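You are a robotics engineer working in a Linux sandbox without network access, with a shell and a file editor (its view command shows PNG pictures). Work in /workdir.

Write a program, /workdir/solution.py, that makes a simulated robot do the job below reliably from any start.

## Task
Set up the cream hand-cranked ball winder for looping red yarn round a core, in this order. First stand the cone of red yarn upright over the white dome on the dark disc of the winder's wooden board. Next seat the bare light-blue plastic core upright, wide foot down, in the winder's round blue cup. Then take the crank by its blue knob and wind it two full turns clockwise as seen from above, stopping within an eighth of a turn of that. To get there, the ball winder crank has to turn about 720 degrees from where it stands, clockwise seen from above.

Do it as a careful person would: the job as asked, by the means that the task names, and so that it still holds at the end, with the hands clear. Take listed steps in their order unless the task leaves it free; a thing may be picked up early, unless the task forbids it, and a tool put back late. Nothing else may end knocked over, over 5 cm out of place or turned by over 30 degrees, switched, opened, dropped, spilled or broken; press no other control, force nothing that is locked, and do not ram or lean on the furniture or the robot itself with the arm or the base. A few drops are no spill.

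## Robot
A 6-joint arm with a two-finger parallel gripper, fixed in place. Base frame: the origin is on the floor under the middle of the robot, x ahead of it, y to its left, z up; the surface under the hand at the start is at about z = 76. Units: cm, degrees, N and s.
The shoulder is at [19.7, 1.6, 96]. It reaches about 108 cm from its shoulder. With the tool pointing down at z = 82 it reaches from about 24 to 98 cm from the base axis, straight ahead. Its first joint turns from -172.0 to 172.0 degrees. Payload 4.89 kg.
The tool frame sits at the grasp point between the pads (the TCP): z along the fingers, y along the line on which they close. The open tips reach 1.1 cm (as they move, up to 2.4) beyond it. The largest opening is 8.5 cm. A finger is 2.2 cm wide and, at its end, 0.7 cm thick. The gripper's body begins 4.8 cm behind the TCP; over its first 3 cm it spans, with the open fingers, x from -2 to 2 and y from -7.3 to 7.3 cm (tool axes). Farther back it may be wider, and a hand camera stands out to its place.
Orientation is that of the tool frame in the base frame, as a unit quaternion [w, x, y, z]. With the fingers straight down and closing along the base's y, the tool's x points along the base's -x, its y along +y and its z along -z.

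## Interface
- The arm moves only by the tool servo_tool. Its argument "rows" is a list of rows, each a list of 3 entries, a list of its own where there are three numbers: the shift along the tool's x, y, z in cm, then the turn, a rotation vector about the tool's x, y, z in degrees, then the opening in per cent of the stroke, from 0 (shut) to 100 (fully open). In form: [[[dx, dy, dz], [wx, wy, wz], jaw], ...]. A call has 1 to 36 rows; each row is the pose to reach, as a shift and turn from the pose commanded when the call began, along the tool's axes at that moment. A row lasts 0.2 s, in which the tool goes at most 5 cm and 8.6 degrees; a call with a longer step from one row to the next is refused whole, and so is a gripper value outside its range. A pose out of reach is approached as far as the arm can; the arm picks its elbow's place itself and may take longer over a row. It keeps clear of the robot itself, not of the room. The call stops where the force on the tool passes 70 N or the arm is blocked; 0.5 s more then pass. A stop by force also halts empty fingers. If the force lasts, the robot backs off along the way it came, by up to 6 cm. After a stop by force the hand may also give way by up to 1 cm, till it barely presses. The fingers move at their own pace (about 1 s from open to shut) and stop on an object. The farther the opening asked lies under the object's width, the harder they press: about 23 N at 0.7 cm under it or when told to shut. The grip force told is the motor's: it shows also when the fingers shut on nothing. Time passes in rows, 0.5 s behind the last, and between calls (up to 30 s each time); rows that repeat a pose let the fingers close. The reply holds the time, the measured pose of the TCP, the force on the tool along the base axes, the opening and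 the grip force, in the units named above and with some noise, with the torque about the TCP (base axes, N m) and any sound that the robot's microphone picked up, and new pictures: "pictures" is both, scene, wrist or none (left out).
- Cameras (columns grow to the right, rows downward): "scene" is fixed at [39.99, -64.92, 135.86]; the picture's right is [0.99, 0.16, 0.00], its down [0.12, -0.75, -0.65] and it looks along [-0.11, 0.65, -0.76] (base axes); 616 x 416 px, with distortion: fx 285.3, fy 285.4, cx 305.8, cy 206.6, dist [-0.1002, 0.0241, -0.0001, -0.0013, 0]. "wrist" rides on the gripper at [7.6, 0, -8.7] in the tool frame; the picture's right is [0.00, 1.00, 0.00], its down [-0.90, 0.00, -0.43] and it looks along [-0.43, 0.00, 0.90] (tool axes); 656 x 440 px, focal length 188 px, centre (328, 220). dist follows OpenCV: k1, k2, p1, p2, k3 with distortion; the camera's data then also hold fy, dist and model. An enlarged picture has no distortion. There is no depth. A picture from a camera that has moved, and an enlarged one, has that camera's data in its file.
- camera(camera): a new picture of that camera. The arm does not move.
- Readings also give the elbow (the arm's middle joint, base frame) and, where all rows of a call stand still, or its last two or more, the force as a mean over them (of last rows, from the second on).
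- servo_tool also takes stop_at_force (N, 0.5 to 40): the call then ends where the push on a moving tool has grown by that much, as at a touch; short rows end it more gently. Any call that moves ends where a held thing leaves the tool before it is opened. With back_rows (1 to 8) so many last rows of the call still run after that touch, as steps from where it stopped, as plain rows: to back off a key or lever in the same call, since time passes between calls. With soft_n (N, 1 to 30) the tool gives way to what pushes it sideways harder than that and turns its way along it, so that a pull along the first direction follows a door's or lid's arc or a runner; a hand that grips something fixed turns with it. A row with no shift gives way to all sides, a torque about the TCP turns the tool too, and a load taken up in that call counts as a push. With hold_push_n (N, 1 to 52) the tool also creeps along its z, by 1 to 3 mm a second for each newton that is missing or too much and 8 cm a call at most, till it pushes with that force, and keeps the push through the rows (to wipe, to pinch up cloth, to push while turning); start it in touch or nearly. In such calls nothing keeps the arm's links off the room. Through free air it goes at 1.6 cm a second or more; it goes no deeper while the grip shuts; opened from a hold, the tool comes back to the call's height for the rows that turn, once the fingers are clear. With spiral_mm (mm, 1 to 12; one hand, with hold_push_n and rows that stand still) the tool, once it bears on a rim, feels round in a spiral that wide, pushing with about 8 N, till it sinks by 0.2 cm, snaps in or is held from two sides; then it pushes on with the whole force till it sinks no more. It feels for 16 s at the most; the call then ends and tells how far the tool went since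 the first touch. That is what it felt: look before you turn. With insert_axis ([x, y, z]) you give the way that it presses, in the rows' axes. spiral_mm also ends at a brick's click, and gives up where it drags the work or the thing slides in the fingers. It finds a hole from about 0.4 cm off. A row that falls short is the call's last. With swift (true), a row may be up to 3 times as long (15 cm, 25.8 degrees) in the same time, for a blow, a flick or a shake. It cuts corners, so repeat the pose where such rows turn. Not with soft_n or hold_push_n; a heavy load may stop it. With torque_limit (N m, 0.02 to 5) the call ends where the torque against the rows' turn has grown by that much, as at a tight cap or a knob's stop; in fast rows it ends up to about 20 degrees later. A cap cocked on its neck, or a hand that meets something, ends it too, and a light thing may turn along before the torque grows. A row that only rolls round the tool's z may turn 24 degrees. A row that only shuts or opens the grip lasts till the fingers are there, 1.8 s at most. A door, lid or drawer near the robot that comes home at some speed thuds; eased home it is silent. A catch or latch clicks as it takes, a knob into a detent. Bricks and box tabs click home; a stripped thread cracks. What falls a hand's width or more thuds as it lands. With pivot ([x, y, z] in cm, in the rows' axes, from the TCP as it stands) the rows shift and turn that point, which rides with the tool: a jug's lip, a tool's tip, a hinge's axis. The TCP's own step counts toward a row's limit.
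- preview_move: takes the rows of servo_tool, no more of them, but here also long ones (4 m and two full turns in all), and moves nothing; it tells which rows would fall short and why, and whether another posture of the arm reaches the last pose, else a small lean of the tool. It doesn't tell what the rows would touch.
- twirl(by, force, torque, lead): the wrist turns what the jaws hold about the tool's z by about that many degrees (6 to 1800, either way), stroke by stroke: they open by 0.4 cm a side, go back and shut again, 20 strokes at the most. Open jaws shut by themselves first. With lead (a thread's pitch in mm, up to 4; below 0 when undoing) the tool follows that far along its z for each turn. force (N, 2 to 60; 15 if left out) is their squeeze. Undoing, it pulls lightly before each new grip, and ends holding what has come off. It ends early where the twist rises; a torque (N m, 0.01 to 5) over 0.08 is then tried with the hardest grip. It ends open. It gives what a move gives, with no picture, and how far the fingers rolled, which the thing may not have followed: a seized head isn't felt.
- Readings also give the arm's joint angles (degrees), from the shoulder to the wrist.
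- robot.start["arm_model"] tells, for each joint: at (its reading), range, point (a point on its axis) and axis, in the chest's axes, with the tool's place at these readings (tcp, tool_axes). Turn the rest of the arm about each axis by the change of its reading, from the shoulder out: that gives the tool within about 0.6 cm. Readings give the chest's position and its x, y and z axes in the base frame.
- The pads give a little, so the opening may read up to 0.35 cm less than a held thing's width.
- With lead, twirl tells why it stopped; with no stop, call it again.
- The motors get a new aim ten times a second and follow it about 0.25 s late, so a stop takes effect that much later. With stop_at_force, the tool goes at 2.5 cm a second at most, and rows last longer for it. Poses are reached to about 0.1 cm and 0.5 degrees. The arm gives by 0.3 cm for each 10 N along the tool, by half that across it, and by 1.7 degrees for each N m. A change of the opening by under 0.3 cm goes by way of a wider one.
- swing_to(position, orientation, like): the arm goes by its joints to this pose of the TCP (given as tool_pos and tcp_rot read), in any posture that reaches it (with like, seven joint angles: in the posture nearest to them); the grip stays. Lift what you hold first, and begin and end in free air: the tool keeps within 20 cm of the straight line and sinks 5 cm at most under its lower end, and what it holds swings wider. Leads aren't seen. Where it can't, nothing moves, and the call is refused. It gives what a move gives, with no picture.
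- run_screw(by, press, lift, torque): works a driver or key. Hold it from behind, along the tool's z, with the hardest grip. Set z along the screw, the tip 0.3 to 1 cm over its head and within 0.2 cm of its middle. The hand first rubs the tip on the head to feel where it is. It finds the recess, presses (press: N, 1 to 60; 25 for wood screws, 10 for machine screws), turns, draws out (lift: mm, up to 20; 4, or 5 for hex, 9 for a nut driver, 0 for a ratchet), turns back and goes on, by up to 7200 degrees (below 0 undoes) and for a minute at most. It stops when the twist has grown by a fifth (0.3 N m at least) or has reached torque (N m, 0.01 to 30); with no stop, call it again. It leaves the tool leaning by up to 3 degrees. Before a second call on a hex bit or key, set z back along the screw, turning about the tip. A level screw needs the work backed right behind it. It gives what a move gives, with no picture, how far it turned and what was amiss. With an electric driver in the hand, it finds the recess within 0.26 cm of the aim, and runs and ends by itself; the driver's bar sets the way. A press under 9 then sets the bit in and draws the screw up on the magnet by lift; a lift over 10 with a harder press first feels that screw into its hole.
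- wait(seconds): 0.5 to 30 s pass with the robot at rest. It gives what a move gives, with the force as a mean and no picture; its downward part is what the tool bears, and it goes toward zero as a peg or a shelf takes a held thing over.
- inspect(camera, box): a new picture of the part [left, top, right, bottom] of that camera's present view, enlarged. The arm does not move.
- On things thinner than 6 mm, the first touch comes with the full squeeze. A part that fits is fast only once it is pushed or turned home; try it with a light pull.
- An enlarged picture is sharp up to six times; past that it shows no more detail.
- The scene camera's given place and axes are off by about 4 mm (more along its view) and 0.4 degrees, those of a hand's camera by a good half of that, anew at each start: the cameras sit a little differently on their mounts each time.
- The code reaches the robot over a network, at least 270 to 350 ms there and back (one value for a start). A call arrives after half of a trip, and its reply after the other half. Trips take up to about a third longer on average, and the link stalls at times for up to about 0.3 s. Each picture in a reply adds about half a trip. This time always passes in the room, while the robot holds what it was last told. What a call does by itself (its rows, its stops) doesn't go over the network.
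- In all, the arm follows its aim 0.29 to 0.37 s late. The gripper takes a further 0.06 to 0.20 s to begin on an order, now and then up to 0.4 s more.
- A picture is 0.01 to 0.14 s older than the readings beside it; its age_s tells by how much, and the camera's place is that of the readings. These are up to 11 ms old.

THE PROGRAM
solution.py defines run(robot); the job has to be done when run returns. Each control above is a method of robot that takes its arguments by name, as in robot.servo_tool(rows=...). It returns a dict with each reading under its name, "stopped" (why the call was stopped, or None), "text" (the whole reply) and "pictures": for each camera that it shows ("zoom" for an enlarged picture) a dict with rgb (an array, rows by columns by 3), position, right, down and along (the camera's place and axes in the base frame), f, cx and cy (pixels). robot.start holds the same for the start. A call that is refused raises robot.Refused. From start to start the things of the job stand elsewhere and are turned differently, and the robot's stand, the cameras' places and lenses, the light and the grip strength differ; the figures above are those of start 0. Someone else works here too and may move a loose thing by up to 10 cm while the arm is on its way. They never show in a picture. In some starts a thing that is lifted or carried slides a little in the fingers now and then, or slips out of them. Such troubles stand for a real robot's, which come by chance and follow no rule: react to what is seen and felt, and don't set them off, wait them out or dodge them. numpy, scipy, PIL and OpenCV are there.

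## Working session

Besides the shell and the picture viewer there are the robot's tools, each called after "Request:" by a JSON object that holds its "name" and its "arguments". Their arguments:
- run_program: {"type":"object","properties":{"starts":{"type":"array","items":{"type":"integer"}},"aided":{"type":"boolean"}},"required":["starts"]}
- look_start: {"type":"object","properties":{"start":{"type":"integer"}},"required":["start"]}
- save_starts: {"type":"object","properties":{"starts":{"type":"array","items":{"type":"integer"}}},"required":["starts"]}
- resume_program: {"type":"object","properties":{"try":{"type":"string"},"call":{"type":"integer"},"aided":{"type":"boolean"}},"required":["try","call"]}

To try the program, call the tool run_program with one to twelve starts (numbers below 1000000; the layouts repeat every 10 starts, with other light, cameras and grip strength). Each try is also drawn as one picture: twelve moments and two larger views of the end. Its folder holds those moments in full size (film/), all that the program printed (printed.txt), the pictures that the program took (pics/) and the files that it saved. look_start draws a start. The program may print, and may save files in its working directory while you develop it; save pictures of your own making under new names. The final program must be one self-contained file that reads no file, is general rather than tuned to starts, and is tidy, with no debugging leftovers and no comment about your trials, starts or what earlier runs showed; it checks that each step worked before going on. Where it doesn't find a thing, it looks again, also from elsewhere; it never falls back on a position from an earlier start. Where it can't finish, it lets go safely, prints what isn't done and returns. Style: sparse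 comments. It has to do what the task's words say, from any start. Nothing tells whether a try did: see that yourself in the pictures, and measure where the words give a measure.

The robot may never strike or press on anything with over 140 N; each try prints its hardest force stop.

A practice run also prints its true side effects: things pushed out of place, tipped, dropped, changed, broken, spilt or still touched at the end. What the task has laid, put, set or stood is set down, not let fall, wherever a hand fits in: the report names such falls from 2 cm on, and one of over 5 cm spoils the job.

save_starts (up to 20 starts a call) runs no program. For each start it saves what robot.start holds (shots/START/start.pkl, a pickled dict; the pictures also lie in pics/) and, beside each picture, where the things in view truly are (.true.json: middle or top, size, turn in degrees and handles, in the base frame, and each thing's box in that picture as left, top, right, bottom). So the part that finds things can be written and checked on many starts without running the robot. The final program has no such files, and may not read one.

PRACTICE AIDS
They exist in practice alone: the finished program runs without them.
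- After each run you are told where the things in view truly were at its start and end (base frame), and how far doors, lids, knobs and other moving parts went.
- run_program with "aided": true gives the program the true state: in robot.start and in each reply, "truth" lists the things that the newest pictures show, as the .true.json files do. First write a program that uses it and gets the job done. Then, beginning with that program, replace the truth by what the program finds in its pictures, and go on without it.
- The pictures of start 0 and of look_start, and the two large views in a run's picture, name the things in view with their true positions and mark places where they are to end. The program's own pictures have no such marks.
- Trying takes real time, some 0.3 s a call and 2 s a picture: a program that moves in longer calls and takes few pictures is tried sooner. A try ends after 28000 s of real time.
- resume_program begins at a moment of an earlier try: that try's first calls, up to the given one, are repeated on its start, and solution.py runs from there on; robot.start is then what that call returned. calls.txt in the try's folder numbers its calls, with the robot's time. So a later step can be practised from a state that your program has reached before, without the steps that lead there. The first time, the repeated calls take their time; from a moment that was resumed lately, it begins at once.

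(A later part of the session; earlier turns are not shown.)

```bash
cd /workdir; sed -n 900,1330p dev/main.py
```

```text
        scene = Shot(pictures['scene'])
        winder = spot_winder([scene, arm.shot(pictures['wrist'])]) or spot_winder([scene])
        if winder:
            yield winder
        arm.glide(arm.aim.backed(max(TABLE + 50 - arm.aim.p[2], 0)))
        for azimuth in (-30, 0, 30, 60, -60):
            place = arm.linkage.shoulder * (1, 1, 0) + 50 * heading(azimuth) + (TABLE + 50) * UP
            shots = []
            for side in (90, 270):
                arm.glide(Pose(place, pointing_down(azimuth + side)))
                shots.append(arm.look())
            winder = spot_winder(shots)
            if winder:
                yield winder

    def survey(self):
        """Finds the winder, measures it and sets the hand camera right by it."""
        for self.winder in self.search_winder():
            self.clutter, self.bodies, self.fresh, close = Clutter(self.winder, []), {}, [], []
            for count, distance in enumerate((32, 32, 32, 20, 20, 32, 26, 32), 1):
                wide = self.look_at(self.winder.at((2, 5, 5) if distance > 25 else (3, 1, 6)), distance)
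                marks = self.winder.cup.outline(1.0) + self.winder.disc.outline(1.0)
                if distance > 25:
                    marks += Body(DISC, self.winder.at((-7.2, 11.5, 8))).outline(1.5)
                close.append(self.arm.close_up(wide, marks))
                if count == 3:
                    self.winder = spot_winder(self.fresh) or self.winder
                    self.take_stock(BLUE_CONE, RED_CONE)
                if count >= 5 and self.measure_winder(close):
                    return self.take_stock(BLUE_CONE, RED_CONE, CORE)
        raise Failure('the winder was not found')

    def take_stock(self, *shapes):
        self.clutter = Clutter(self.winder, self.fresh)
        for shape in shapes:
            self.locate(shape)

    def measure_winder(self, close):
        rough = spot_winder(self.fresh)
        if rough is None:
            return False
        winder, mount = fit_winder(rough, close, (CUP, DISC))
        crank = spot_crank(winder, Evidence(close, enough=1.0))
        if crank is None:
            return False
        winder, mount = fit_winder(winder._replace(crank=crank), close, (CUP, DISC, KNOB))
        self.arm.mount[:] = mount
        if min(Evidence(close).score(body) for body in (winder.cup, winder.knob)) < 0.6:
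            self.arm.mount[:] = 0
            return False
        self.winder, self.first_crank = winder, winder.crank
        return True

    def locate(self, shape):
        """Places the thing from the fresh shots; also tells whether they show it well enough to be sure."""
        self.bodies.pop(shape, None)
        shots, others = self.fresh[-5:], self.others(shape)
        body = Evidence(shots, others).locate(shape, self.winder) if shots else None
        if body:
            self.bodies[shape] = body
        least = 0.82 if len(self.fresh) < 9 else 0.76
        return body, bool(body and Evidence(shots, others, enough=1.5).best([body], least))

    def find(self, shape, place=None):
        """Looks for the thing at the place, then all round the winder. An unusual pose must be seen twice."""
        targets = [] if place is None else [place] * 3
        targets += [self.winder.at(radius * heading(angle) + (6, 0, 4))
                    for radius in (22, 36) for angle in (0, -100, 50, -50, 100)]
        before, tries = None, 0
        while targets:
            body, sure = self.locate(shape)
            if sure and (body.tilt < 0.5 or before and body.distance(before) < 1.5):
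                return body
            before, tries = body, (tries + 1) % 4 if body else 0
            self.look_at(body.centre if tries else targets.pop(0))
        raise Failure(f'the {shape.name} was not found')

    def is_seated(self, shape):
        """Whether the thing stands where it belongs, as seen from at least two sides."""
        ideal = self.goals[shape]
        for _ in range(4):
            self.look_at(ideal.centre)
            if len(self.fresh) > 1:
                evidence = Evidence(self.fresh[-4:], self.others(shape), enough=0.45)
                body = evidence.best([evidence.refine(ideal, (0.7, 0.7, 0.7, 5, 5, 5))])
                if body and body.tilt < 6 and body.distance(ideal) < shape.slack:
                    self.bodies[shape] = ideal
                    self.seated.add(shape)
                    return True
        self.seated.discard(shape)
        return False

    def recheck(self, body):
        """The body's place in a new shot, or None."""
        self.fresh = []
        shot = self.look()
        for other in list(self.bodies.values()):
            evidence = Evidence([shot], self.others(other.shape))
            if other.shape not in (body.shape, *self.seated) and evidence.score(other) < 0.3:
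                self.bodies[other.shape] = evidence.track(other, 0.88) or other
        evidence = Evidence([shot], self.others(body.shape))
        seen = evidence.track(body)
        # One shot tells little about the distance of a fallen thing.
        if seen and body.tilt > 5 and evidence.score(body) > evidence.score(seen) - 0.08:
            seen = body
        self.bodies[body.shape] = seen or body
        return seen

    # ------------------------------------------------------------ picking and placing

    def effort(self, poses, space, shape):
        """What speaks against working in these poses: obstacles, a leaning hand and a long roll of the wrist."""
        balls, linkage = hand_balls(0.085 * shape.jaw), self.arm.linkage
        lean = np.degrees(np.arccos(np.clip(-poses.z[..., 2], -1, 1)))
        return (space.crowding(poses, balls) + 0.5 * space.crowding(poses.backed(HOVER), balls)
                + 0.05 * lean + (lean / 25) ** 2 + (np.maximum(lean - 55, 0) / 3) ** 2 + 100 * poses.R[..., 2, 1] ** 2
                + abs(linkage.roll(poses) - linkage.roll(self.arm.aim)) / 200)

    def rate_grasps(self, shape, space):
        """For each way to hold the thing, the least effort of standing it on its seat."""
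        return self.effort(holding(grasps(shape), self.goals[shape]), space, shape).min(1)

    def rate_holds(self, body, space):
        """Poses to grip the body in, and their effort with what follows from them."""
        shape, ways = body.shape, grasps(body.shape)
        poses = holding(ways, body)
        tips = poses.p[..., 2] + 2.3 * poses.z[..., 2] - 1.1 * abs(poses.R[..., 2, 0])
        poses = poses.shifted(np.maximum(body.bottom + 0.4 - tips, 0)[..., None] * UP)
        # A grip that is awkward at the seat means putting the thing down again; end on, the camera sees it badly.
        onward = self.rate_grasps(shape, space)
        onward = np.minimum(onward - onward.min(), AWKWARD) + abs(norm(ways.foot) - shape.grips[0])
        onward += 40 * np.maximum(ways.axis @ unit(self.arm.camera) - 0.8, 0)
        cost = self.effort(poses, space, shape) + IMPOSSIBLE * (poses.z[..., 2] > -0.5)
        return poses, cost + self.aversion(poses.backed(HOVER)) + onward[:, None]

    def choose_hold(self, body):
        poses, cost = self.rate_holds(body, self.space(body.shape))
        if cost.min() > IMPOSSIBLE:
            raise Setback(f'the {body.shape.name} is out of reach')
        return poses[np.unravel_index(cost.argmin(), cost.shape)]

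    def pick(self, body):
        arm, shape = self.arm, body.shape
        arm.set_jaw(shape.jaw)
        for _ in range(8):
            hold = self.choose_hold(body)
            self.travel(hold.backed(HOVER), self.space())
            planned, body = body, self.recheck(body)
            if body is None:
                raise Setback(f'the {shape.name} is not where it was')
            if body.distance(planned) > 0.6:
                continue
            hold = hold.shifted(body.centre - planned.centre)
            arm.glide(hold.backed(HOVER))
            arm.settle()
            arrived = arm.glide(hold, step=0.5, stop_at_force=5)
            seen = self.recheck(body) if body.tilt < 5 else body
            if arrived and seen and seen.distance(body) < 0.7:
                break
            if not arrived:
                self.bumps.append(hold.backed(HOVER))
            arm.glide(hold.backed(HOVER), step=1)
            body = seen or body
        else:
            raise Setback(f'the {shape.name} does not stay in place')
        arm.set_jaw(0.0)
        if abs(arm.gap + 0.1 - shape.girth((hold.p - body.foot) @ body.axis)) > 0.6:
            raise Setback(f'the {shape.name} is not gripped properly')
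        arm.take(self.bodies.pop(shape))
        self.bumps = []

    def lift(self):
        """Lifts the held thing a little; if it slides in the fingers, sets it back for a new grip."""
        arm = self.arm
        start, gripped = arm.aim, arm.held
        arm.glide(start.backed(MARGIN), step=0.8)
        self.check_load()
        if gripped.foot @ gripped.axis - arm.held.foot @ arm.held.axis > 1.2:
            arm.glide(start, step=0.3, stop_at_force=4)
            self.release()
            raise Setback(f'the {gripped.shape.name} slid in the fingers')

    def check_load(self):
        """Measures how the held thing sits between the fingers, and tells how far it has shifted."""
        arm, before = self.arm, self.arm.held
        wide, pose, others = arm.look(), arm.pose, self.others(before.shape)
        # The thing tapers, so the fingers close up as far as it slides.
        slide = np.clip((arm.held_gap - arm.gap) / before.shape.taper, 0, 5)
        body = before.in_room(pose).moved(-slide * UP)
        body = fit_load(wide, pose, body, others, range(-30, 31, 10), {0, 0.2 * slide, -0.35 * slide, -0.7 * slide})
        body = fit_load(arm.close_up(wide, body.outline(1.5)), pose, body, others, (-8, 8), (0,))
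        arm.take(body)
        return arm.held.distance(before)

    def low_route(self, end, space):
        """A way that keeps the held thing low, but so high that it may hang down freely."""
        arm = self.arm
        return space.route(arm.aim, end, arm.balls, self.winder.origin[2] + norm(arm.held.foot) + MARGIN)

    def carry(self, end, space):
        self.arm.glide(*self.low_route(end, space), step=1.5)

    def approach(self, over, space):
        """Carries the held thing to a low, free spot on the way to the pose over its seat."""
        ring = np.multiply.outer((9, 10.5, 12), heading(np.arange(0, 360, 10)))
        beside = over.shifted(ring - np.arange(8)[:, None, None, None] * UP)
        detour = norm(beside.p[..., None, :] - self.low_route(over, space).p).min(-1)
        cost = space.crowding(beside, self.arm.balls) + 2 * detour + 0.7 * beside.p[..., 2]
        self.carry(beside[np.unravel_index(cost.argmin(), cost.shape)], space)

    def choose_setting(self, space):
        shape = self.arm.held.shape
        poses = holding(self.arm.held, self.goals[shape])
        cost = self.effort(poses, space, shape)
        if cost.min() > min(self.rate_grasps(shape, space).min() + AWKWARD + 5, IMPOSSIBLE):
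            raise Setback(f'the {shape.name} needs another grip')
        return poses[cost.argmin()]

    def lower(self, setting):
        """Lets the held thing down till it touches; False if it bears on the seat's rim."""
        arm = self.arm
        target = arm.held.in_room(setting).foot
        if not arm.glide(setting.shifted((arm.held.shape.rim + 0.7) * UP), step=0.5, stop_at_force=4):
            return False
        arm.settle()
        miss = (target - arm.held.in_room(arm.pose).foot) * (1, 1, 0)
        arm.glide(arm.aim.shifted(miss))
        touched = not arm.glide(setting.shifted(miss - 1.5 * UP), step=0.3, stop_at_force=4)
        return touched and arm.held.in_room(arm.pose).foot[2] < target[2] + 0.95

    def place(self):
        """Sets the held thing down on its seat and lets go."""
        arm, space = self.arm, self.space()
        above = (arm.held.shape.rim + 1.8) * UP
        for radius in (0.0, 0.4, 0.75):
            # The grip is checked beside the seat, where the thing stands out from its background.
            for _ in range(3):
                self.approach(self.choose_setting(space).shifted(above), space)
                if self.check_load() < 1.0:
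                    break
            setting = self.choose_setting(space)
            self.carry(setting.shifted(above), space)
            for offset in [0.0, *radius * heading(np.arange(0, 360, 45))] if radius else [0.0]:
                if self.lower(setting.shifted(offset)):
                    return self.release()
            arm.glide(arm.aim.shifted((setting.p + above - arm.aim.p) * UP), step=0.8)
        raise Setback(f'the {arm.held.shape.name} does not go into its seat')

    def release(self):
        arm = self.arm
        body = self.bodies[arm.held.shape] = arm.held.in_room(arm.pose)
        arm.set_jaw(body.shape.jaw)
        arm.glide(arm.aim.backed(HOVER), step=1)

    def stand(self, shape):
        """Fetches the thing and stands it on its seat, beginning again after a slip or a miss."""
        place, goal = None, self.goals[shape]
        for _ in range(9):
            try:
                if shape in self.bodies:
                    place = self.bodies[shape].centre
                if place is not None and norm((place - goal.foot)[:2]) < 7 and self.is_seated(shape):
                    return
                self.pick(self.find(shape, place))
                self.lift()
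                self.place()
                self.fresh = []
                if self.is_seated(shape):
                    return
                print(f'Trying again: the {shape.name} is not standing in its seat.')
            except Setback as setback:
                print(f'Trying again: {setback}.')
                if isinstance(setback, Slip):
                    place, self.dropped = np.append(setback.body.centre[:2], self.winder.origin[2] + 4), True
                self.let_go()
                self.fresh = []
        raise Failure(f'the {shape.name} could not be put in place')

    def let_go(self):
        """Sets down what the hand holds on a free spot of the table, and lifts the open hand clear."""
        arm = self.arm
        if arm.held:
            try:
                self.park()
            except Setback as setback:
                print(f'While putting down: {setback}.')
        arm.set_jaw(max(arm.jaw, 75.0, min(arm.gap / 0.085 + 25, 100.0)))
        with suppress(Setback):
            arm.glide(arm.aim.backed(np.clip(self.winder.origin[2] + 24 - arm.aim.p[2], 1, 12)), step=1)
        self.robot.wait(seconds=2)

    def park(self):
        """Puts the held thing on a free spot, standing or lying as is best for this grip and the next."""
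        arm, space, shape = self.arm, self.space(), self.arm.held.shape
        spots = self.winder.at(*corners(np.arange(0, 31, 3), np.arange(-24, 25, 3), (0,)))
        shadow = np.vstack([radius * heading(np.arange(0, 360, 20)) for radius in (3, 6, 9, 12)])
        taken = (space.room(spots[:, None] + shadow + UP) < 0.9) @ norm(shadow) ** -1.0
        far = np.maximum(norm(spots - arm.linkage.shoulder) - 82, 0)
        spot = spots[np.argmin(norm(spots - arm.aim.p) + 20 * taken + 3 * far)]
        choices = []
        for body in [Body(shape, np.zeros(3))] + lying(shape, np.arange(0, 360, 30)):
            body = body.moved(spot)
            poses = holding(arm.held, body)
            cost = self.effort(poses, space, shape) + space.crowding(poses.shifted(MARGIN * UP), arm.balls)
            onward = self.rate_holds(body, space)[1].min()
            choices.append((cost.min() + onward, poses[cost.argmin()]))
        setting = min(choices, key=lambda choice: choice[0])[1]
        self.carry(setting.shifted(MARGIN * UP), space)
        arm.glide(setting.shifted(-2 * UP), step=0.3, stop_at_force=4)
        self.release()

    # ------------------------------------------------------------ cranking

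    @property
    def wound(self):
        return 0.0 if self.first_crank is None else self.first_crank - self.winder.crank

    def read_crank(self):
        """The crank's angle in a new shot."""
        self.fresh = []
        self.look()
        for _ in range(4):
            crank = spot_crank(self.winder, Evidence(self.fresh[-1:], self.others(KNOB)))
            if crank is not None:
                return crank
            self.look_at(self.winder.at((-7.2, 11.5, 8)), 26.0)
        raise Failure('the crank knob was not found')

    def choose_stroke(self, sweep, space):
        """Poses along the longest free arc; the hand turns with the crank, as the knob does not spin."""
        angles = self.winder.crank - np.linspace(0, sweep, 2 + int(abs(sweep) / 5))
        arcs = Pose(self.winder.knob_foot(angles) + KNOB.grips[0] * UP, pointing_down(angles + [[180], [0]]))
        rolls = self.arm.linkage.roll(arcs)
        free = space.crowding(arcs, hand_balls(KNOB.width, tips=False), 1.0) < 0.05
        lengths = np.cumprod(free & (abs(rolls - rolls[:, :1] - np.linspace(0, sweep, len(angles))) < 90), 1).sum(1)
        if lengths.max() < 2:
            raise Failure('there is no room to turn the crank')
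        return arcs[lengths.argmax(), :lengths.max()], angles[:lengths.max()]

    def stroke(self, sweep):
        arm, space = self.arm, self.space(KNOB)
        arc, angles = self.choose_stroke(sweep, space)
        self.travel(arc[0].backed(HOVER), space)
        arm.settle()
        if not arm.glide(arc[0], step=0.5, stop_at_force=6):
            raise Setback('the hand met something above the knob')
        arm.settle()
        arm.set_jaw(0.0)
        if abs(arm.gap - KNOB.width) > 0.6:
            raise Setback('the knob is not gripped properly')
        try:
            if not arm.follow(arc[1:], stop_at_force=25):
                raise Setback('the crank resists')
        finally:
            self.winder = self.winder._replace(crank=angles[np.argmin(norm(arc.R[..., 0] - arm.pose.R[:, 0]))])

    def wind(self):
        arm, setbacks = self.arm, 0
        arm.set_jaw(KNOB.jaw)
        for _ in range(12):
            self.winder = self.winder._replace(crank=self.winder.crank + wrap(self.read_crank() - self.winder.crank))
            left = WINDING - self.wound
            if abs(left) < 15:
                return
            if setbacks > 3:
                break
            try:
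                self.stroke(left)
            except Setback as setback:
                print(f'Trying again: {setback}.')
                setbacks += 1
            arm.set_jaw(KNOB.jaw)
            arm.glide(arm.aim.backed(HOVER), step=1.2)
        raise Failure(f'the crank has turned {self.wound:.0f} degrees')

    # ------------------------------------------------------------ the whole

    def set_up(self):
        self.goals = {RED_CONE: Body(RED_CONE, self.winder.cone_seat), CORE: Body(CORE, self.winder.core_seat)}
        for _ in range(2):
            self.stand(RED_CONE)
            self.stand(CORE)
            if self.is_seated(RED_CONE):
                return
        raise Failure('the red cone has left its seat')

    def tidy(self, blue):
        """Stands the other cone up again if a falling thing has knocked it over."""
        self.goals[BLUE_CONE] = blue
        try:
            if self.dropped and self.find(BLUE_CONE, blue.centre).tilt > 10:
                self.stand(BLUE_CONE)
        except Failure as failure:
            print(f'Left as it is: {failure}.')

    def confirm(self):
        """Takes the hand clear and checks that cone and core are still in place."""
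        self.fresh = []
        for shape in (RED_CONE, CORE):
            if not self.is_seated(shape):
                raise Failure(f'the {shape.name} has left its seat')

    def undone(self):
        steps = (('stand the red cone over the dome', RED_CONE in self.seated),
                 ('seat the core in the cup', CORE in self.seated),
                 ('wind the crank two turns', abs(self.wound - WINDING) < 45))
        return '; '.join(step for step, done in steps if not done) or 'the last check'


def run(robot):
    job = Job(robot)
    try:
        job.survey()
        blue = job.bodies.get(BLUE_CONE)
        job.set_up()
        if blue and blue.tilt < 5:
            job.tidy(blue)
        job.wind()
        job.confirm()
        print(f'Done: the crank has turned {job.wound:.0f} degrees.')
    except (Failure, robot.Refused) as failure:
        print(f'Stopped: {failure}. Not done: {job.undone()}.')
        try:
            if job.winder:
                job.let_go()
        except (Failure, robot.Refused) as trouble:
            print(f'The hand could not be taken clear: {trouble}.')
```

```bash
cd /workdir; cut -c1-260 runs/017_start27/log.txt | head -120
```

```text
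  route [39.0, -48.0, 110.0] [[39.0, -48.0, 106.0], [43.0, -42.0, 102.0], [48.0, -34.0, 102.0], [53.0, -27.0, 102.0], [58.0, -19.0, 102.0]] top 107.9 cpu 0.2
look_at [66.0, -16.0, 81.0] from [58.0, -19.0, 102.0] az=-160 lean=30 shot 1 call 2 cpu 0.4
  route [58.0, -19.0, 102.0] [[60.0, -18.0, 102.0], [63.0, -16.0, 102.0], [67.0, -14.0, 102.0], [70.0, -12.0, 102.0], [73.0, -10.0, 102.0]] top 102.3 cpu 0.1
look_at [66.0, -16.0, 81.0] from [73.0, -10.0, 102.0] az=40 lean=30 shot 3 call 5 cpu 0.3
  route [73.0, -10.0, 102.0] [[73.0, -12.0, 102.0], [72.0, -15.0, 102.0], [72.0, -18.0, 102.0], [71.0, -21.0, 102.0], [71.0, -24.0, 102.0]] top 102.3 cpu 0.1
look_at [66.0, -16.0, 81.0] from [71.0, -24.0, 102.0] az=-60 lean=30 shot 5 call 9 cpu 0.4
locate blue cone [1, 3, 5] blue cone c=[58.5, -40.8, 84.7] tilt=0.0 ERR=[-0.17, -0.53, -0.0] truetilt=0 True [0.88] [0.96, 0.88, 0.87, 0.83] cpu 0.8
locate red cone [1, 3, 5] red cone c=[39.1, -33.4, 84.7] tilt=0.0 ERR=[-0.1, -0.45, -0.0] truetilt=0 True [0.94] [0.95, 0.94, 0.77, 0.75] cpu 0.8
  route [71.0, -24.0, 102.0] [[69.0, -23.0, 98.0], [67.0, -22.0, 98.0], [65.0, -21.0, 98.0], [62.0, -20.0, 98.0], [61.0, -19.0, 94.0]] top 100.1 cpu 0.1
look_at [62.0, -20.0, 82.0] from [61.0, -19.0, 94.0] az=120 lean=30 shot 7 call 13 cpu 0.3
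  route [61.0, -19.0, 94.0] [[61.0, -19.0, 96.0], [60.0, -21.0, 98.0], [59.0, -23.0, 98.0], [59.0, -25.0, 96.0], [58.0, -26.0, 92.0]] top 98.1 cpu 0.1
look_at [62.0, -20.0, 82.0] from [58.0, -26.0, 92.0] az=60 lean=10 shot 9 call 17 cpu 0.3
winder True cup [-0.02, -0.08, -0.04] seat [-0.08, -0.05, -0.04] knob [0.03, -0.04, -0.14] mount [0.07, -0.09, -0.5, -0.12, 0.07, -0.36] scores [0.97, 0.91] cpu 3.2
locate blue cone [1, 3, 5, 7, 9] blue cone c=[58.6, -40.3, 84.7] tilt=0.0 ERR=[-0.14, -0.02, -0.04] truetilt=0 True [0.96] [0.96, 0.93, 0.89, 0.77] cpu 1.3
locate red cone [1, 3, 5, 7, 9] red cone c=[39.2, -32.9, 84.7] tilt=0.0 ERR=[0.01, 0.05, -0.04] truetilt=0 True [0.96] [0.96, 0.96, 0.96, 0.82] cpu 1.2
locate core [1, 3, 5, 7, 9] core c=[93.2, -30.8, 80.7] tilt=0.0 ERR=[-0.06, -0.28, 0.01] truetilt=0 True [0.96] [0.95, 0.95, 0.73, 0.7] cpu 1.7
locate red cone [1, 3, 5, 7, 9] red cone c=[39.2, -32.9, 84.7] tilt=0.0 ERR=[0.01, 0.05, -0.04] truetilt=0 True [0.96] [0.96, 0.96, 0.96, 0.82] cpu 1.4
hold [39.2, -32.9, 89.3] az=45 lean=0 cpu 0.3
  route [58.0, -26.0, 92.0] [[56.0, -27.0, 96.0], [52.0, -28.0, 98.0], [48.0, -30.0, 98.0], [44.0, -31.0, 98.0], [39.0, -33.0, 98.0]] top 98.3 cpu 0.1
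recheck call 20 red cone c=[39.1, -33.1, 84.7] tilt=0.0 ERR=[-0.13, -0.12, -0.04] truetilt=0 [0.98, 0.98, 0.97] cpu 0.2
recheck call 25 red cone c=[39.2, -33.1, 84.7] tilt=0.0 ERR=[-0.04, -0.05, -0.04] truetilt=0 [0.9, 0.9, 0.75, 0.66] cpu 0.3
picked call 26 gap 7.2 31.4 held [0.1, 0.0, 13.32] [0.001, -0.0, -1.0]
load call 29 [-0.01, 0.0, 13.27] [0.017, -0.0, -1.0] red cone c=[39.1, -33.0, 87.2] tilt=0.9 ERR=[-0.05, -0.03, 0.02] truetilt=0 [0.9, 0.9, 0.75, 0.66] gap 7.2
setting [69.5, -26.1, 91.0] az=75 lean=1
  route [39.0, -33.0, 92.0] [[44.0, -32.0, 92.0], [50.0, -31.0, 92.0], [57.0, -29.0, 94.0], [63.0, -28.0, 96.0], [69.0, -26.0, 96.0]] top 95.7 cpu 0.1
  route [39.0, -33.0, 92.0] [[41.0, -33.0, 92.0], [46.0, -31.0, 92.0], [50.0, -30.0, 92.0], [54.0, -29.0, 92.0], [58.0, -28.0, 95.0]] top 94.7 cpu 0.1
load call 32 [-0.04, -0.0, 13.34] [0.019, -0.0, -1.0] red cone c=[57.6, -28.0, 90.2] tilt=0.3 ERR=[-0.05, 0.01, -0.02] truetilt=1 [0.9, 0.9, 0.75, 0.66] gap 7.07
setting [69.5, -26.1, 91.1] az=90 lean=1
  route [58.0, -28.0, 95.0] [[59.0, -28.0, 97.0], [61.0, -28.0, 97.0], [63.0, -27.0, 97.0], [66.0, -27.0, 97.0], [68.0, -26.0, 97.0], [70.0, -26.0, 96.0]] top 96.8 cpu 0.1
INJECT red cone carry 2 row 8 of 12 foot [65.6, -26.6, 83.4]
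   call 36 t 103.4 stopped in row 3: the force on the tool changed by as much as was asked; the commanded pose now lies on the row's line, as far along as the tool got [] [69.4, -26.13, 95.87] [-0.4, -0.8, 2.0] gap 7.07
setting [69.5, -26.1, 91.1] az=90 lean=1
  route [69.0, -26.0, 96.0] [[70.0, -26.0, 96.0]] top 95.8 cpu 0.1
  route [69.0, -26.0, 96.0] [[71.0, -28.0, 96.0], [72.0, -29.0, 96.0], [74.0, -31.0, 96.0], [75.0, -32.0, 95.0], [75.0, -33.0, 93.0]] top 95.8 cpu 0.2
load call 40 [-2.74, -0.0, 15.22] [0.139, 0.0, -0.99] red cone c=[75.5, -34.4, 86.2] tilt=6.7 ERR=[0.53, -1.27, 0.2] truetilt=8 [0.9, 0.9, 0.75, 0.66] gap 6.4
setting [69.5, -25.3, 93.2] az=90 lean=8
  route [75.0, -33.0, 93.0] [[75.0, -32.0, 95.0], [74.0, -31.0, 96.0], [73.0, -30.0, 98.0], [72.0, -29.0, 98.0], [71.0, -27.0, 98.0], [70.0, -25.0, 98.0]] top 97.9 cpu 0.2
  route [75.0, -33.0, 93.0] [[75.0, -33.0, 94.0], [75.0, -32.0, 95.0]] top 94.9 cpu 0.1
load call 43 [-2.64, -0.0, 15.3] [0.132, 0.0, -0.991] red cone c=[75.4, -32.7, 88.0] tilt=0.3 ERR=[0.54, -1.21, -0.03] truetilt=13 [0.9, 0.9, 0.75, 0.66] gap 6.4
setting [69.5, -25.3, 93.3] az=90 lean=8
  route [75.0, -32.0, 95.0] [[75.0, -31.0, 97.0], [74.0, -30.0, 98.0], [72.0, -29.0, 98.0], [71.0, -27.0, 98.0], [70.0, -25.0, 98.0]] top 98.0 cpu 0.2
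   call 49 t 124.8 stopped in row 3: the force on the tool changed by as much as was asked; the commanded pose now lies on the row's line, as far along as the tool got [] [69.45, -25.18, 96.6] [0.1, 0.1, 0.3] gap 6.4
   call 53 t 130.2 stopped in row 3: the force on the tool changed by as much as was asked; the commanded pose now lies on the row's line, as far along as the tool got [] [69.85, -25.27, 96.62] [-0.5, 0.1, -0.3] gap 6.4
   call 56 t 134.0 stopped in row 3: the force on the tool changed by as much as was asked; the commanded pose now lies on the row's line, as far along as the tool got [] [69.85, -25.05, 96.62] [-0.3, 0.3, 0.6] gap 6.4
   call 61 t 140.6 stopped in row 4: the force on the tool changed by as much as was asked; the commanded pose now lies on the row's line, as far along as the tool got [] [69.62, -24.9, 96.6] [-0.8, 0.2, 0.7] gap 6.4
   call 64 t 144.4 stopped in row 3: the force on the tool changed by as much as was asked; the commanded pose now lies on the row's line, as far along as the tool got [] [69.16, -25.03, 96.62] [-0.5, 0.2, 0.4] gap 6.4
   call 67 t 148.2 stopped in row 3: the force on the tool changed by as much as was asked; the commanded pose now lies on the row's line, as far along as the tool got [] [69.2, -25.35, 96.64] [0.3, -0.3, -1.7] gap 6.4
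   call 72 t 154.9 stopped in row 3: the force on the tool changed by as much as was asked; the commanded pose now lies on the row's line, as far along as the tool got [] [69.23, -25.43, 96.6] [0.3, -2.1, -0.8] gap 6.4
   call 77 t 161.4 stopped in row 3: the force on the tool changed by as much as was asked; the commanded pose now lies on the row's line, as far along as the tool got [] [69.48, -25.53, 96.6] [1.7, 0.1, 0.1] gap 6.4
   call 80 t 165.4 stopped in row 4: the force on the tool changed by as much as was asked; the commanded pose now lies on the row's line, as far along as the tool got [] [69.72, -25.55, 96.61] [0.0, -1.1, -1.0] gap 6.4
setting [69.5, -25.3, 93.3] az=90 lean=8
  route [70.0, -26.0, 98.0] [[70.0, -25.0, 98.0]] top 98.0 cpu 0.1
  route [70.0, -26.0, 98.0] [[71.0, -27.0, 98.0], [73.0, -28.0, 98.0], [75.0, -30.0, 98.0], [76.0, -31.0, 97.0], [76.0, -31.0, 95.0]] top 98.0 cpu 0.1
load call 84 [-2.32, -0.0, 15.31] [0.117, 0.0, -0.993] red cone c=[76.4, -31.4, 88.1] tilt=1.1 ERR=[0.47, -1.0, 0.03] truetilt=13 [0.9, 0.9, 0.75, 0.66] gap 6.4
setting [69.5, -25.3, 93.2] az=90 lean=7
  route [76.0, -31.0, 95.0] [[76.0, -31.0, 97.0], [75.0, -30.0, 98.0], [73.0, -28.0, 98.0], [71.0, -27.0, 98.0], [70.0, -25.0, 98.0]] top 97.9 cpu 0.2
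   call 89 t 181.1 stopped in row 3: the force on the tool changed by as much as was asked; the commanded pose now lies on the row's line, as far along as the tool got [] [69.61, -25.45, 96.61] [0.0, 0.6, -0.1] gap 6.4
   call 93 t 186.4 stopped in row 3: the force on the tool changed by as much as was asked; the commanded pose now lies on the row's line, as far along as the tool got [] [70.14, -25.36, 96.62] [0.0, 1.2, -0.1] gap 6.4
   call 98 t 193.1 stopped in row 3: the force on the tool changed by as much as was asked; the commanded pose now lies on the row's line, as far along as the tool got [] [70.16, -24.58, 96.6] [-0.1, 0.8, 0.3] gap 6.4
   call 103 t 199.9 stopped in row 3: the force on the tool changed by as much as was asked; the commanded pose now lies on the row's line, as far along as the tool got [] [69.54, -24.52, 96.62] [-0.3, 0.8, 0.3] gap 6.4
   call 106 t 203.8 stopped in row 3: the force on the tool changed by as much as was asked; the commanded pose now lies on the row's line, as far along as the tool got [] [68.94, -24.93, 96.61] [0.8, 0.2, -0.1] gap 6.32
   call 109 t 207.8 stopped in row 3: the force on the tool changed by as much as was asked; the commanded pose now lies on the row's line, as far along as the tool got [] [68.67, -25.33, 96.61] [0.6, 0.1, 0.3] gap 6.32
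   call 114 t 214.6 stopped in row 3: the force on the tool changed by as much as was asked; the commanded pose now lies on the row's line, as far along as the tool got [] [68.87, -26.04, 96.63] [-0.5, 0.0, -0.4] gap 6.32
   call 117 t 218.6 stopped in row 3: the force on the tool changed by as much as was asked; the commanded pose now lies on the row's line, as far along as the tool got [] [69.52, -26.14, 96.61] [0.3, -0.2, 0.1] gap 6.32
   call 120 t 222.7 stopped in row 3: the force on the tool changed by as much as was asked; the commanded pose now lies on the row's line, as far along as the tool got [] [69.97, -25.86, 96.61] [-0.3, 0.3, -0.2] gap 6.32
PRINT Trying again: the red cone does not go into its seat.
  route [70.0, -26.0, 98.0] [[68.0, -26.0, 98.0], [63.0, -27.0, 98.0], [59.0, -28.0, 96.0], [55.0, -29.0, 95.0], [51.0, -30.0, 94.0], [47.0, -31.0, 94.0]] top 97.9 cpu 0.2
   call 123 t 232.8 stopped in row 9: the force on the tool changed by as much as was asked; the commanded pose now lies on the row's line, as far along as the tool got [] [46.82, -30.72, 92.0] [0.3, 0.3, 2.0] gap 6.32
release call 123 foot [46.68, -31.29, 76.52] F [0.3, 0.3, 2.0] t 232.8
parked red cone c=[46.7, -31.2, 85.2] tilt=0.3 ERR=[0.39, -2.84, 0.52] truetilt=0 cpu 0.7
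  route [47.0, -31.0, 102.0] [[46.0, -29.0, 102.0], [46.0, -26.0, 102.0], [45.0, -24.0, 103.0], [45.0, -22.0, 107.0]] top 106.5 cpu 0.1
look_at [47.0, -31.0, 85.0] from [45.0, -22.0, 107.0] az=100 lean=30 shot 23 call 129 cpu 0.3
locate red cone [23] red cone c=[46.2, -28.5, 84.7] tilt=0.0 ERR=[-0.07, -0.09, -0.04] truetilt=0 False [0.66] [0.96, 0.96, 0.94, 0.94] cpu 0.5
  route [45.0, -22.0, 107.0] [[46.0, -24.0, 106.0], [46.0, -28.0, 106.0], [47.0, -31.0, 106.0], [47.0, -34.0, 106.0], [48.0, -37.0, 106.0]] top 106.0 cpu 0.1
look_at [46.0, -28.0, 85.0] from [48.0, -37.0, 106.0] az=-80 lean=30 shot 24 call 131 cpu 0.4
locate red cone [23, 24] red cone c=[46.2, -28.5, 84.7] tilt=0.0 ERR=[-0.09, -0.1, -0.04] truetilt=0 True [0.93] [0.93, 0.92, 0.92, 0.8] cpu 0.8
hold [46.2, -28.5, 89.3] az=-75 lean=0 cpu 0.1
  route [48.0, -37.0, 106.0] [[47.0, -36.0, 102.0], [47.0, -34.0, 98.0], [47.0, -32.0, 98.0], [46.0, -29.0, 98.0]] top 104.3 cpu 0.2
recheck call 133 red cone c=[46.2, -28.4, 84.7] tilt=0.0 ERR=[-0.11, 0.0, -0.04] truetilt=0 [0.99, 0.99, 0.99] cpu 0.4
recheck call 137 red cone c=[46.2, -28.5, 84.7] tilt=0.0 ERR=[-0.13, -0.09, -0.04] truetilt=0 [0.87, 0.87, 0.87, 0.85] cpu 0.5
picked call 138 gap 6.87 34.2 held [-0.06, 0.0, 13.51] [-0.003, 0.0, -1.0]
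load call 141 [-0.14, 0.0, 13.44] [0.015, 0.0, -1.0] red cone c=[46.3, -28.4, 87.1] tilt=1.1 ERR=[0.03, -0.11, 0.03] truetilt=0 [0.87, 0.87, 0.87, 0.85] gap 6.87
setting [69.5, -25.8, 91.2] az=-60 lean=1
  route [46.0, -28.0, 92.0] [[52.0, -30.0, 92.0], [58.0, -29.0, 94.0], [64.0, -28.0, 96.0], [69.0, -26.0, 96.0]] top 95.9 cpu 0.1
  route [46.0, -28.0, 92.0] [[48.0, -28.0, 92.0], [51.0, -29.0, 92.0], [53.0, -29.0, 92.0], [55.0, -29.0, 93.0], [56.0, -29.0, 94.0], [59.0, -29.0, 94.0], [61.0, -29.0, 94.0]] top 93.9 cpu 0.1
load call 144 [-0.19, 0.0, 13.55] [0.02, 0.0, -1.0] red cone c=[61.0, -28.9, 89.2] tilt=0.4 ERR=[0.09, -0.11, -0.06] truetilt=1 [0.87, 0.87, 0.87, 0.85] gap 6.87
setting [69.5, -25.8, 91.3] az=-60 lean=1
  route [61.0, -29.0, 94.0] [[62.0, -28.0, 95.0], [64.0, -28.0, 96.0], [66.0, -27.0, 96.0], [68.0, -26.0, 96.0], [69.0, -26.0, 96.0]] top 96.0 cpu 0.2
   call 150 t 295.5 stopped in row 15: the force on the tool changed by as much as was asked; the commanded pose now lies on the row's line, as far along as the tool got [] [69.36, -25.88, 91.34] [-0.1, 0.3, 0.7] gap 6.84
release call 150 foot [69.34, -25.85, 77.79] F [-0.1, 0.3, 0.7] t 295.5
  route [69.0, -26.0, 100.0] [[68.0, -28.0, 101.0], [67.0, -31.0, 101.0], [66.0, -32.0, 104.0], [65.0, -34.0, 108.0]] top 107.8 cpu 0.1
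look_at [70.0, -26.0, 86.0] from [65.0, -33.0, 108.0] az=-120 lean=30 shot 31 call 154 cpu 0.4
  route [65.0, -34.0, 108.0] [[67.0, -30.0, 108.0], [69.0, -27.0, 108.0], [70.0, -24.0, 108.0], [72.0, -21.0, 108.0], [74.0, -18.0, 108.0]] top 107.8 cpu 0.1
look_at [70.0, -26.0, 86.0] from [74.0, -18.0, 108.0] az=60 lean=30 shot 32 call 156 cpu 0.4
is_seated True [0.9] red cone c=[69.5, -25.8, 86.4] tilt=2.1 ERR=[0.04, 0.16, -0.09] truetilt=0
locate core [31, 32] core c=[93.3, -30.7, 80.7] tilt=0.0 ERR=[-0.03, -0.25, 0.01] truetilt=0 True [0.97] [0.96, 0.78, 0.78, 0.68] cpu 1.1
hold [93.3, -30.7, 82.4] az=135 lean=16 cpu 0.1
  route [74.0, -18.0, 108.0] [[75.0, -19.0, 101.0], [80.0, -22.0, 98.0], [85.0, -25.0, 98.0], [89.0, -28.0, 97.0], [92.0, -30.0, 91.0]] top 105.0 cpu 0.2
recheck call 160 core c=[93.3, -30.7, 80.7] tilt=0.0 ERR=[0.05, -0.19, 0.01] truetilt=0 [0.95, 0.95, 0.95, 0.44] cpu 0.3
recheck call 165 core c=[93.3, -30.7, 80.7] tilt=0.0 ERR=[-0.01, -0.15, 0.01] truetilt=0 [0.98, 0.98, 0.98, 0.56] cpu 0.4
picked call 166 gap 3.55 36.1 held [1.76, 0.0, 6.13] [-0.276, 0.0, -0.961]
load call 169 [1.79, -0.0, 6.02] [-0.228, -0.0, -0.974] core c=[92.8, -30.3, 83.4] tilt=2.8 ERR=[-0.24, 0.23, 0.06] truetilt=0 [0.98, 0.98, 0.98, 0.56] gap 3.55
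setting [59.6, -18.9, 87.6] az=105 lean=13
  route [93.0, -30.0, 85.0] [[91.0, -24.0, 85.0], [84.0, -19.0, 86.0], [75.0, -16.0, 87.0], [67.0, -15.0, 91.0], [60.0, -19.0, 91.0]] top 91.9 cpu 0.2
  route [93.0, -30.0, 85.0] [[93.0, -28.0, 85.0], [87.0, -24.0, 85.0], [82.0, -20.0, 86.0], [76.0, -16.0, 86.0], [71.0, -15.0, 89.0]] top 88.9 cpu 0.2
INJECT core carry 1 row 9 of 26 foot [86.3, -23.3, 78.8]
load call 174 [1.79, 0.0, 6.02] [-0.228, -0.0, -0.974] core c=[82.6, -20.7, 84.4] tilt=1.4 ERR=[-1.91, 1.1, 3.0] truetilt=20 [0.98, 0.98, 0.98, 0.56] gap 3.71
setting [59.6, -18.9, 87.6] az=105 lean=13
  route [83.0, -21.0, 86.0] [[82.0, -19.0, 86.0], [76.0, -16.0, 86.0], [70.0, -16.0, 89.0], [65.0, -17.0, 92.0], [60.0, -19.0, 91.0]] top 91.9 cpu 0.2
   call 180 t 368.9 stopped in row 12: the force on the tool changed by as much as was asked; the commanded pose now lies on the row's line, as far along as the tool got [] [59.57, -18.78, 87.07] [-0.7, -0.3, -0.6] gap 3.28
release call 180 foot [59.49, -18.44, 80.79] F [-0.7, -0.3, -0.6] t 368.9
  route [59.0, -18.0, 96.0] [[58.0, -16.0, 98.0], [56.0, -13.0, 99.0], [56.0, -12.0, 103.0], [55.0, -11.0, 107.0]] top 107.4 cpu 0.2
look_at [59.0, -19.0, 86.0] from [55.0, -11.0, 107.0] az=120 lean=30 shot 39 call 184 cpu 0.5
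  route [55.0, -11.0, 107.0] [[56.0, -13.0, 107.0], [57.0, -17.0, 107.0], [58.0, -20.0, 107.0], [60.0, -24.0, 107.0], [61.0, -27.0, 107.0]] top 107.4 cpu 0.1
look_at [59.0, -19.0, 86.0] from [61.0, -27.0, 108.0] az=-80 lean=30 shot 40 call 186 cpu 0.4
  route [61.0, -27.0, 107.0] [[62.0, -26.0, 107.0], [63.0, -23.0, 107.0], [65.0, -21.0, 107.0], [66.0, -18.0, 107.0], [68.0, -16.0, 107.0]] top 107.4 cpu 0.1
look_at [59.0, -19.0, 86.0] from [68.0, -16.0, 107.0] az=20 lean=30 shot 41 call 189 cpu 0.4
  route [68.0, -16.0, 107.0] [[65.0, -17.0, 107.0], [61.0, -18.0, 107.0], [58.0, -19.0, 107.0], [55.0, -20.0, 107.0], [51.0, -22.0, 107.0]] top 107.4 cpu 0.1
look_at [59.0, -19.0, 86.0] from [51.0, -22.0, 108.0] az=-160 lean=30 shot 42 call 191 cpu 0.3
is_seated False [0.19] None
```

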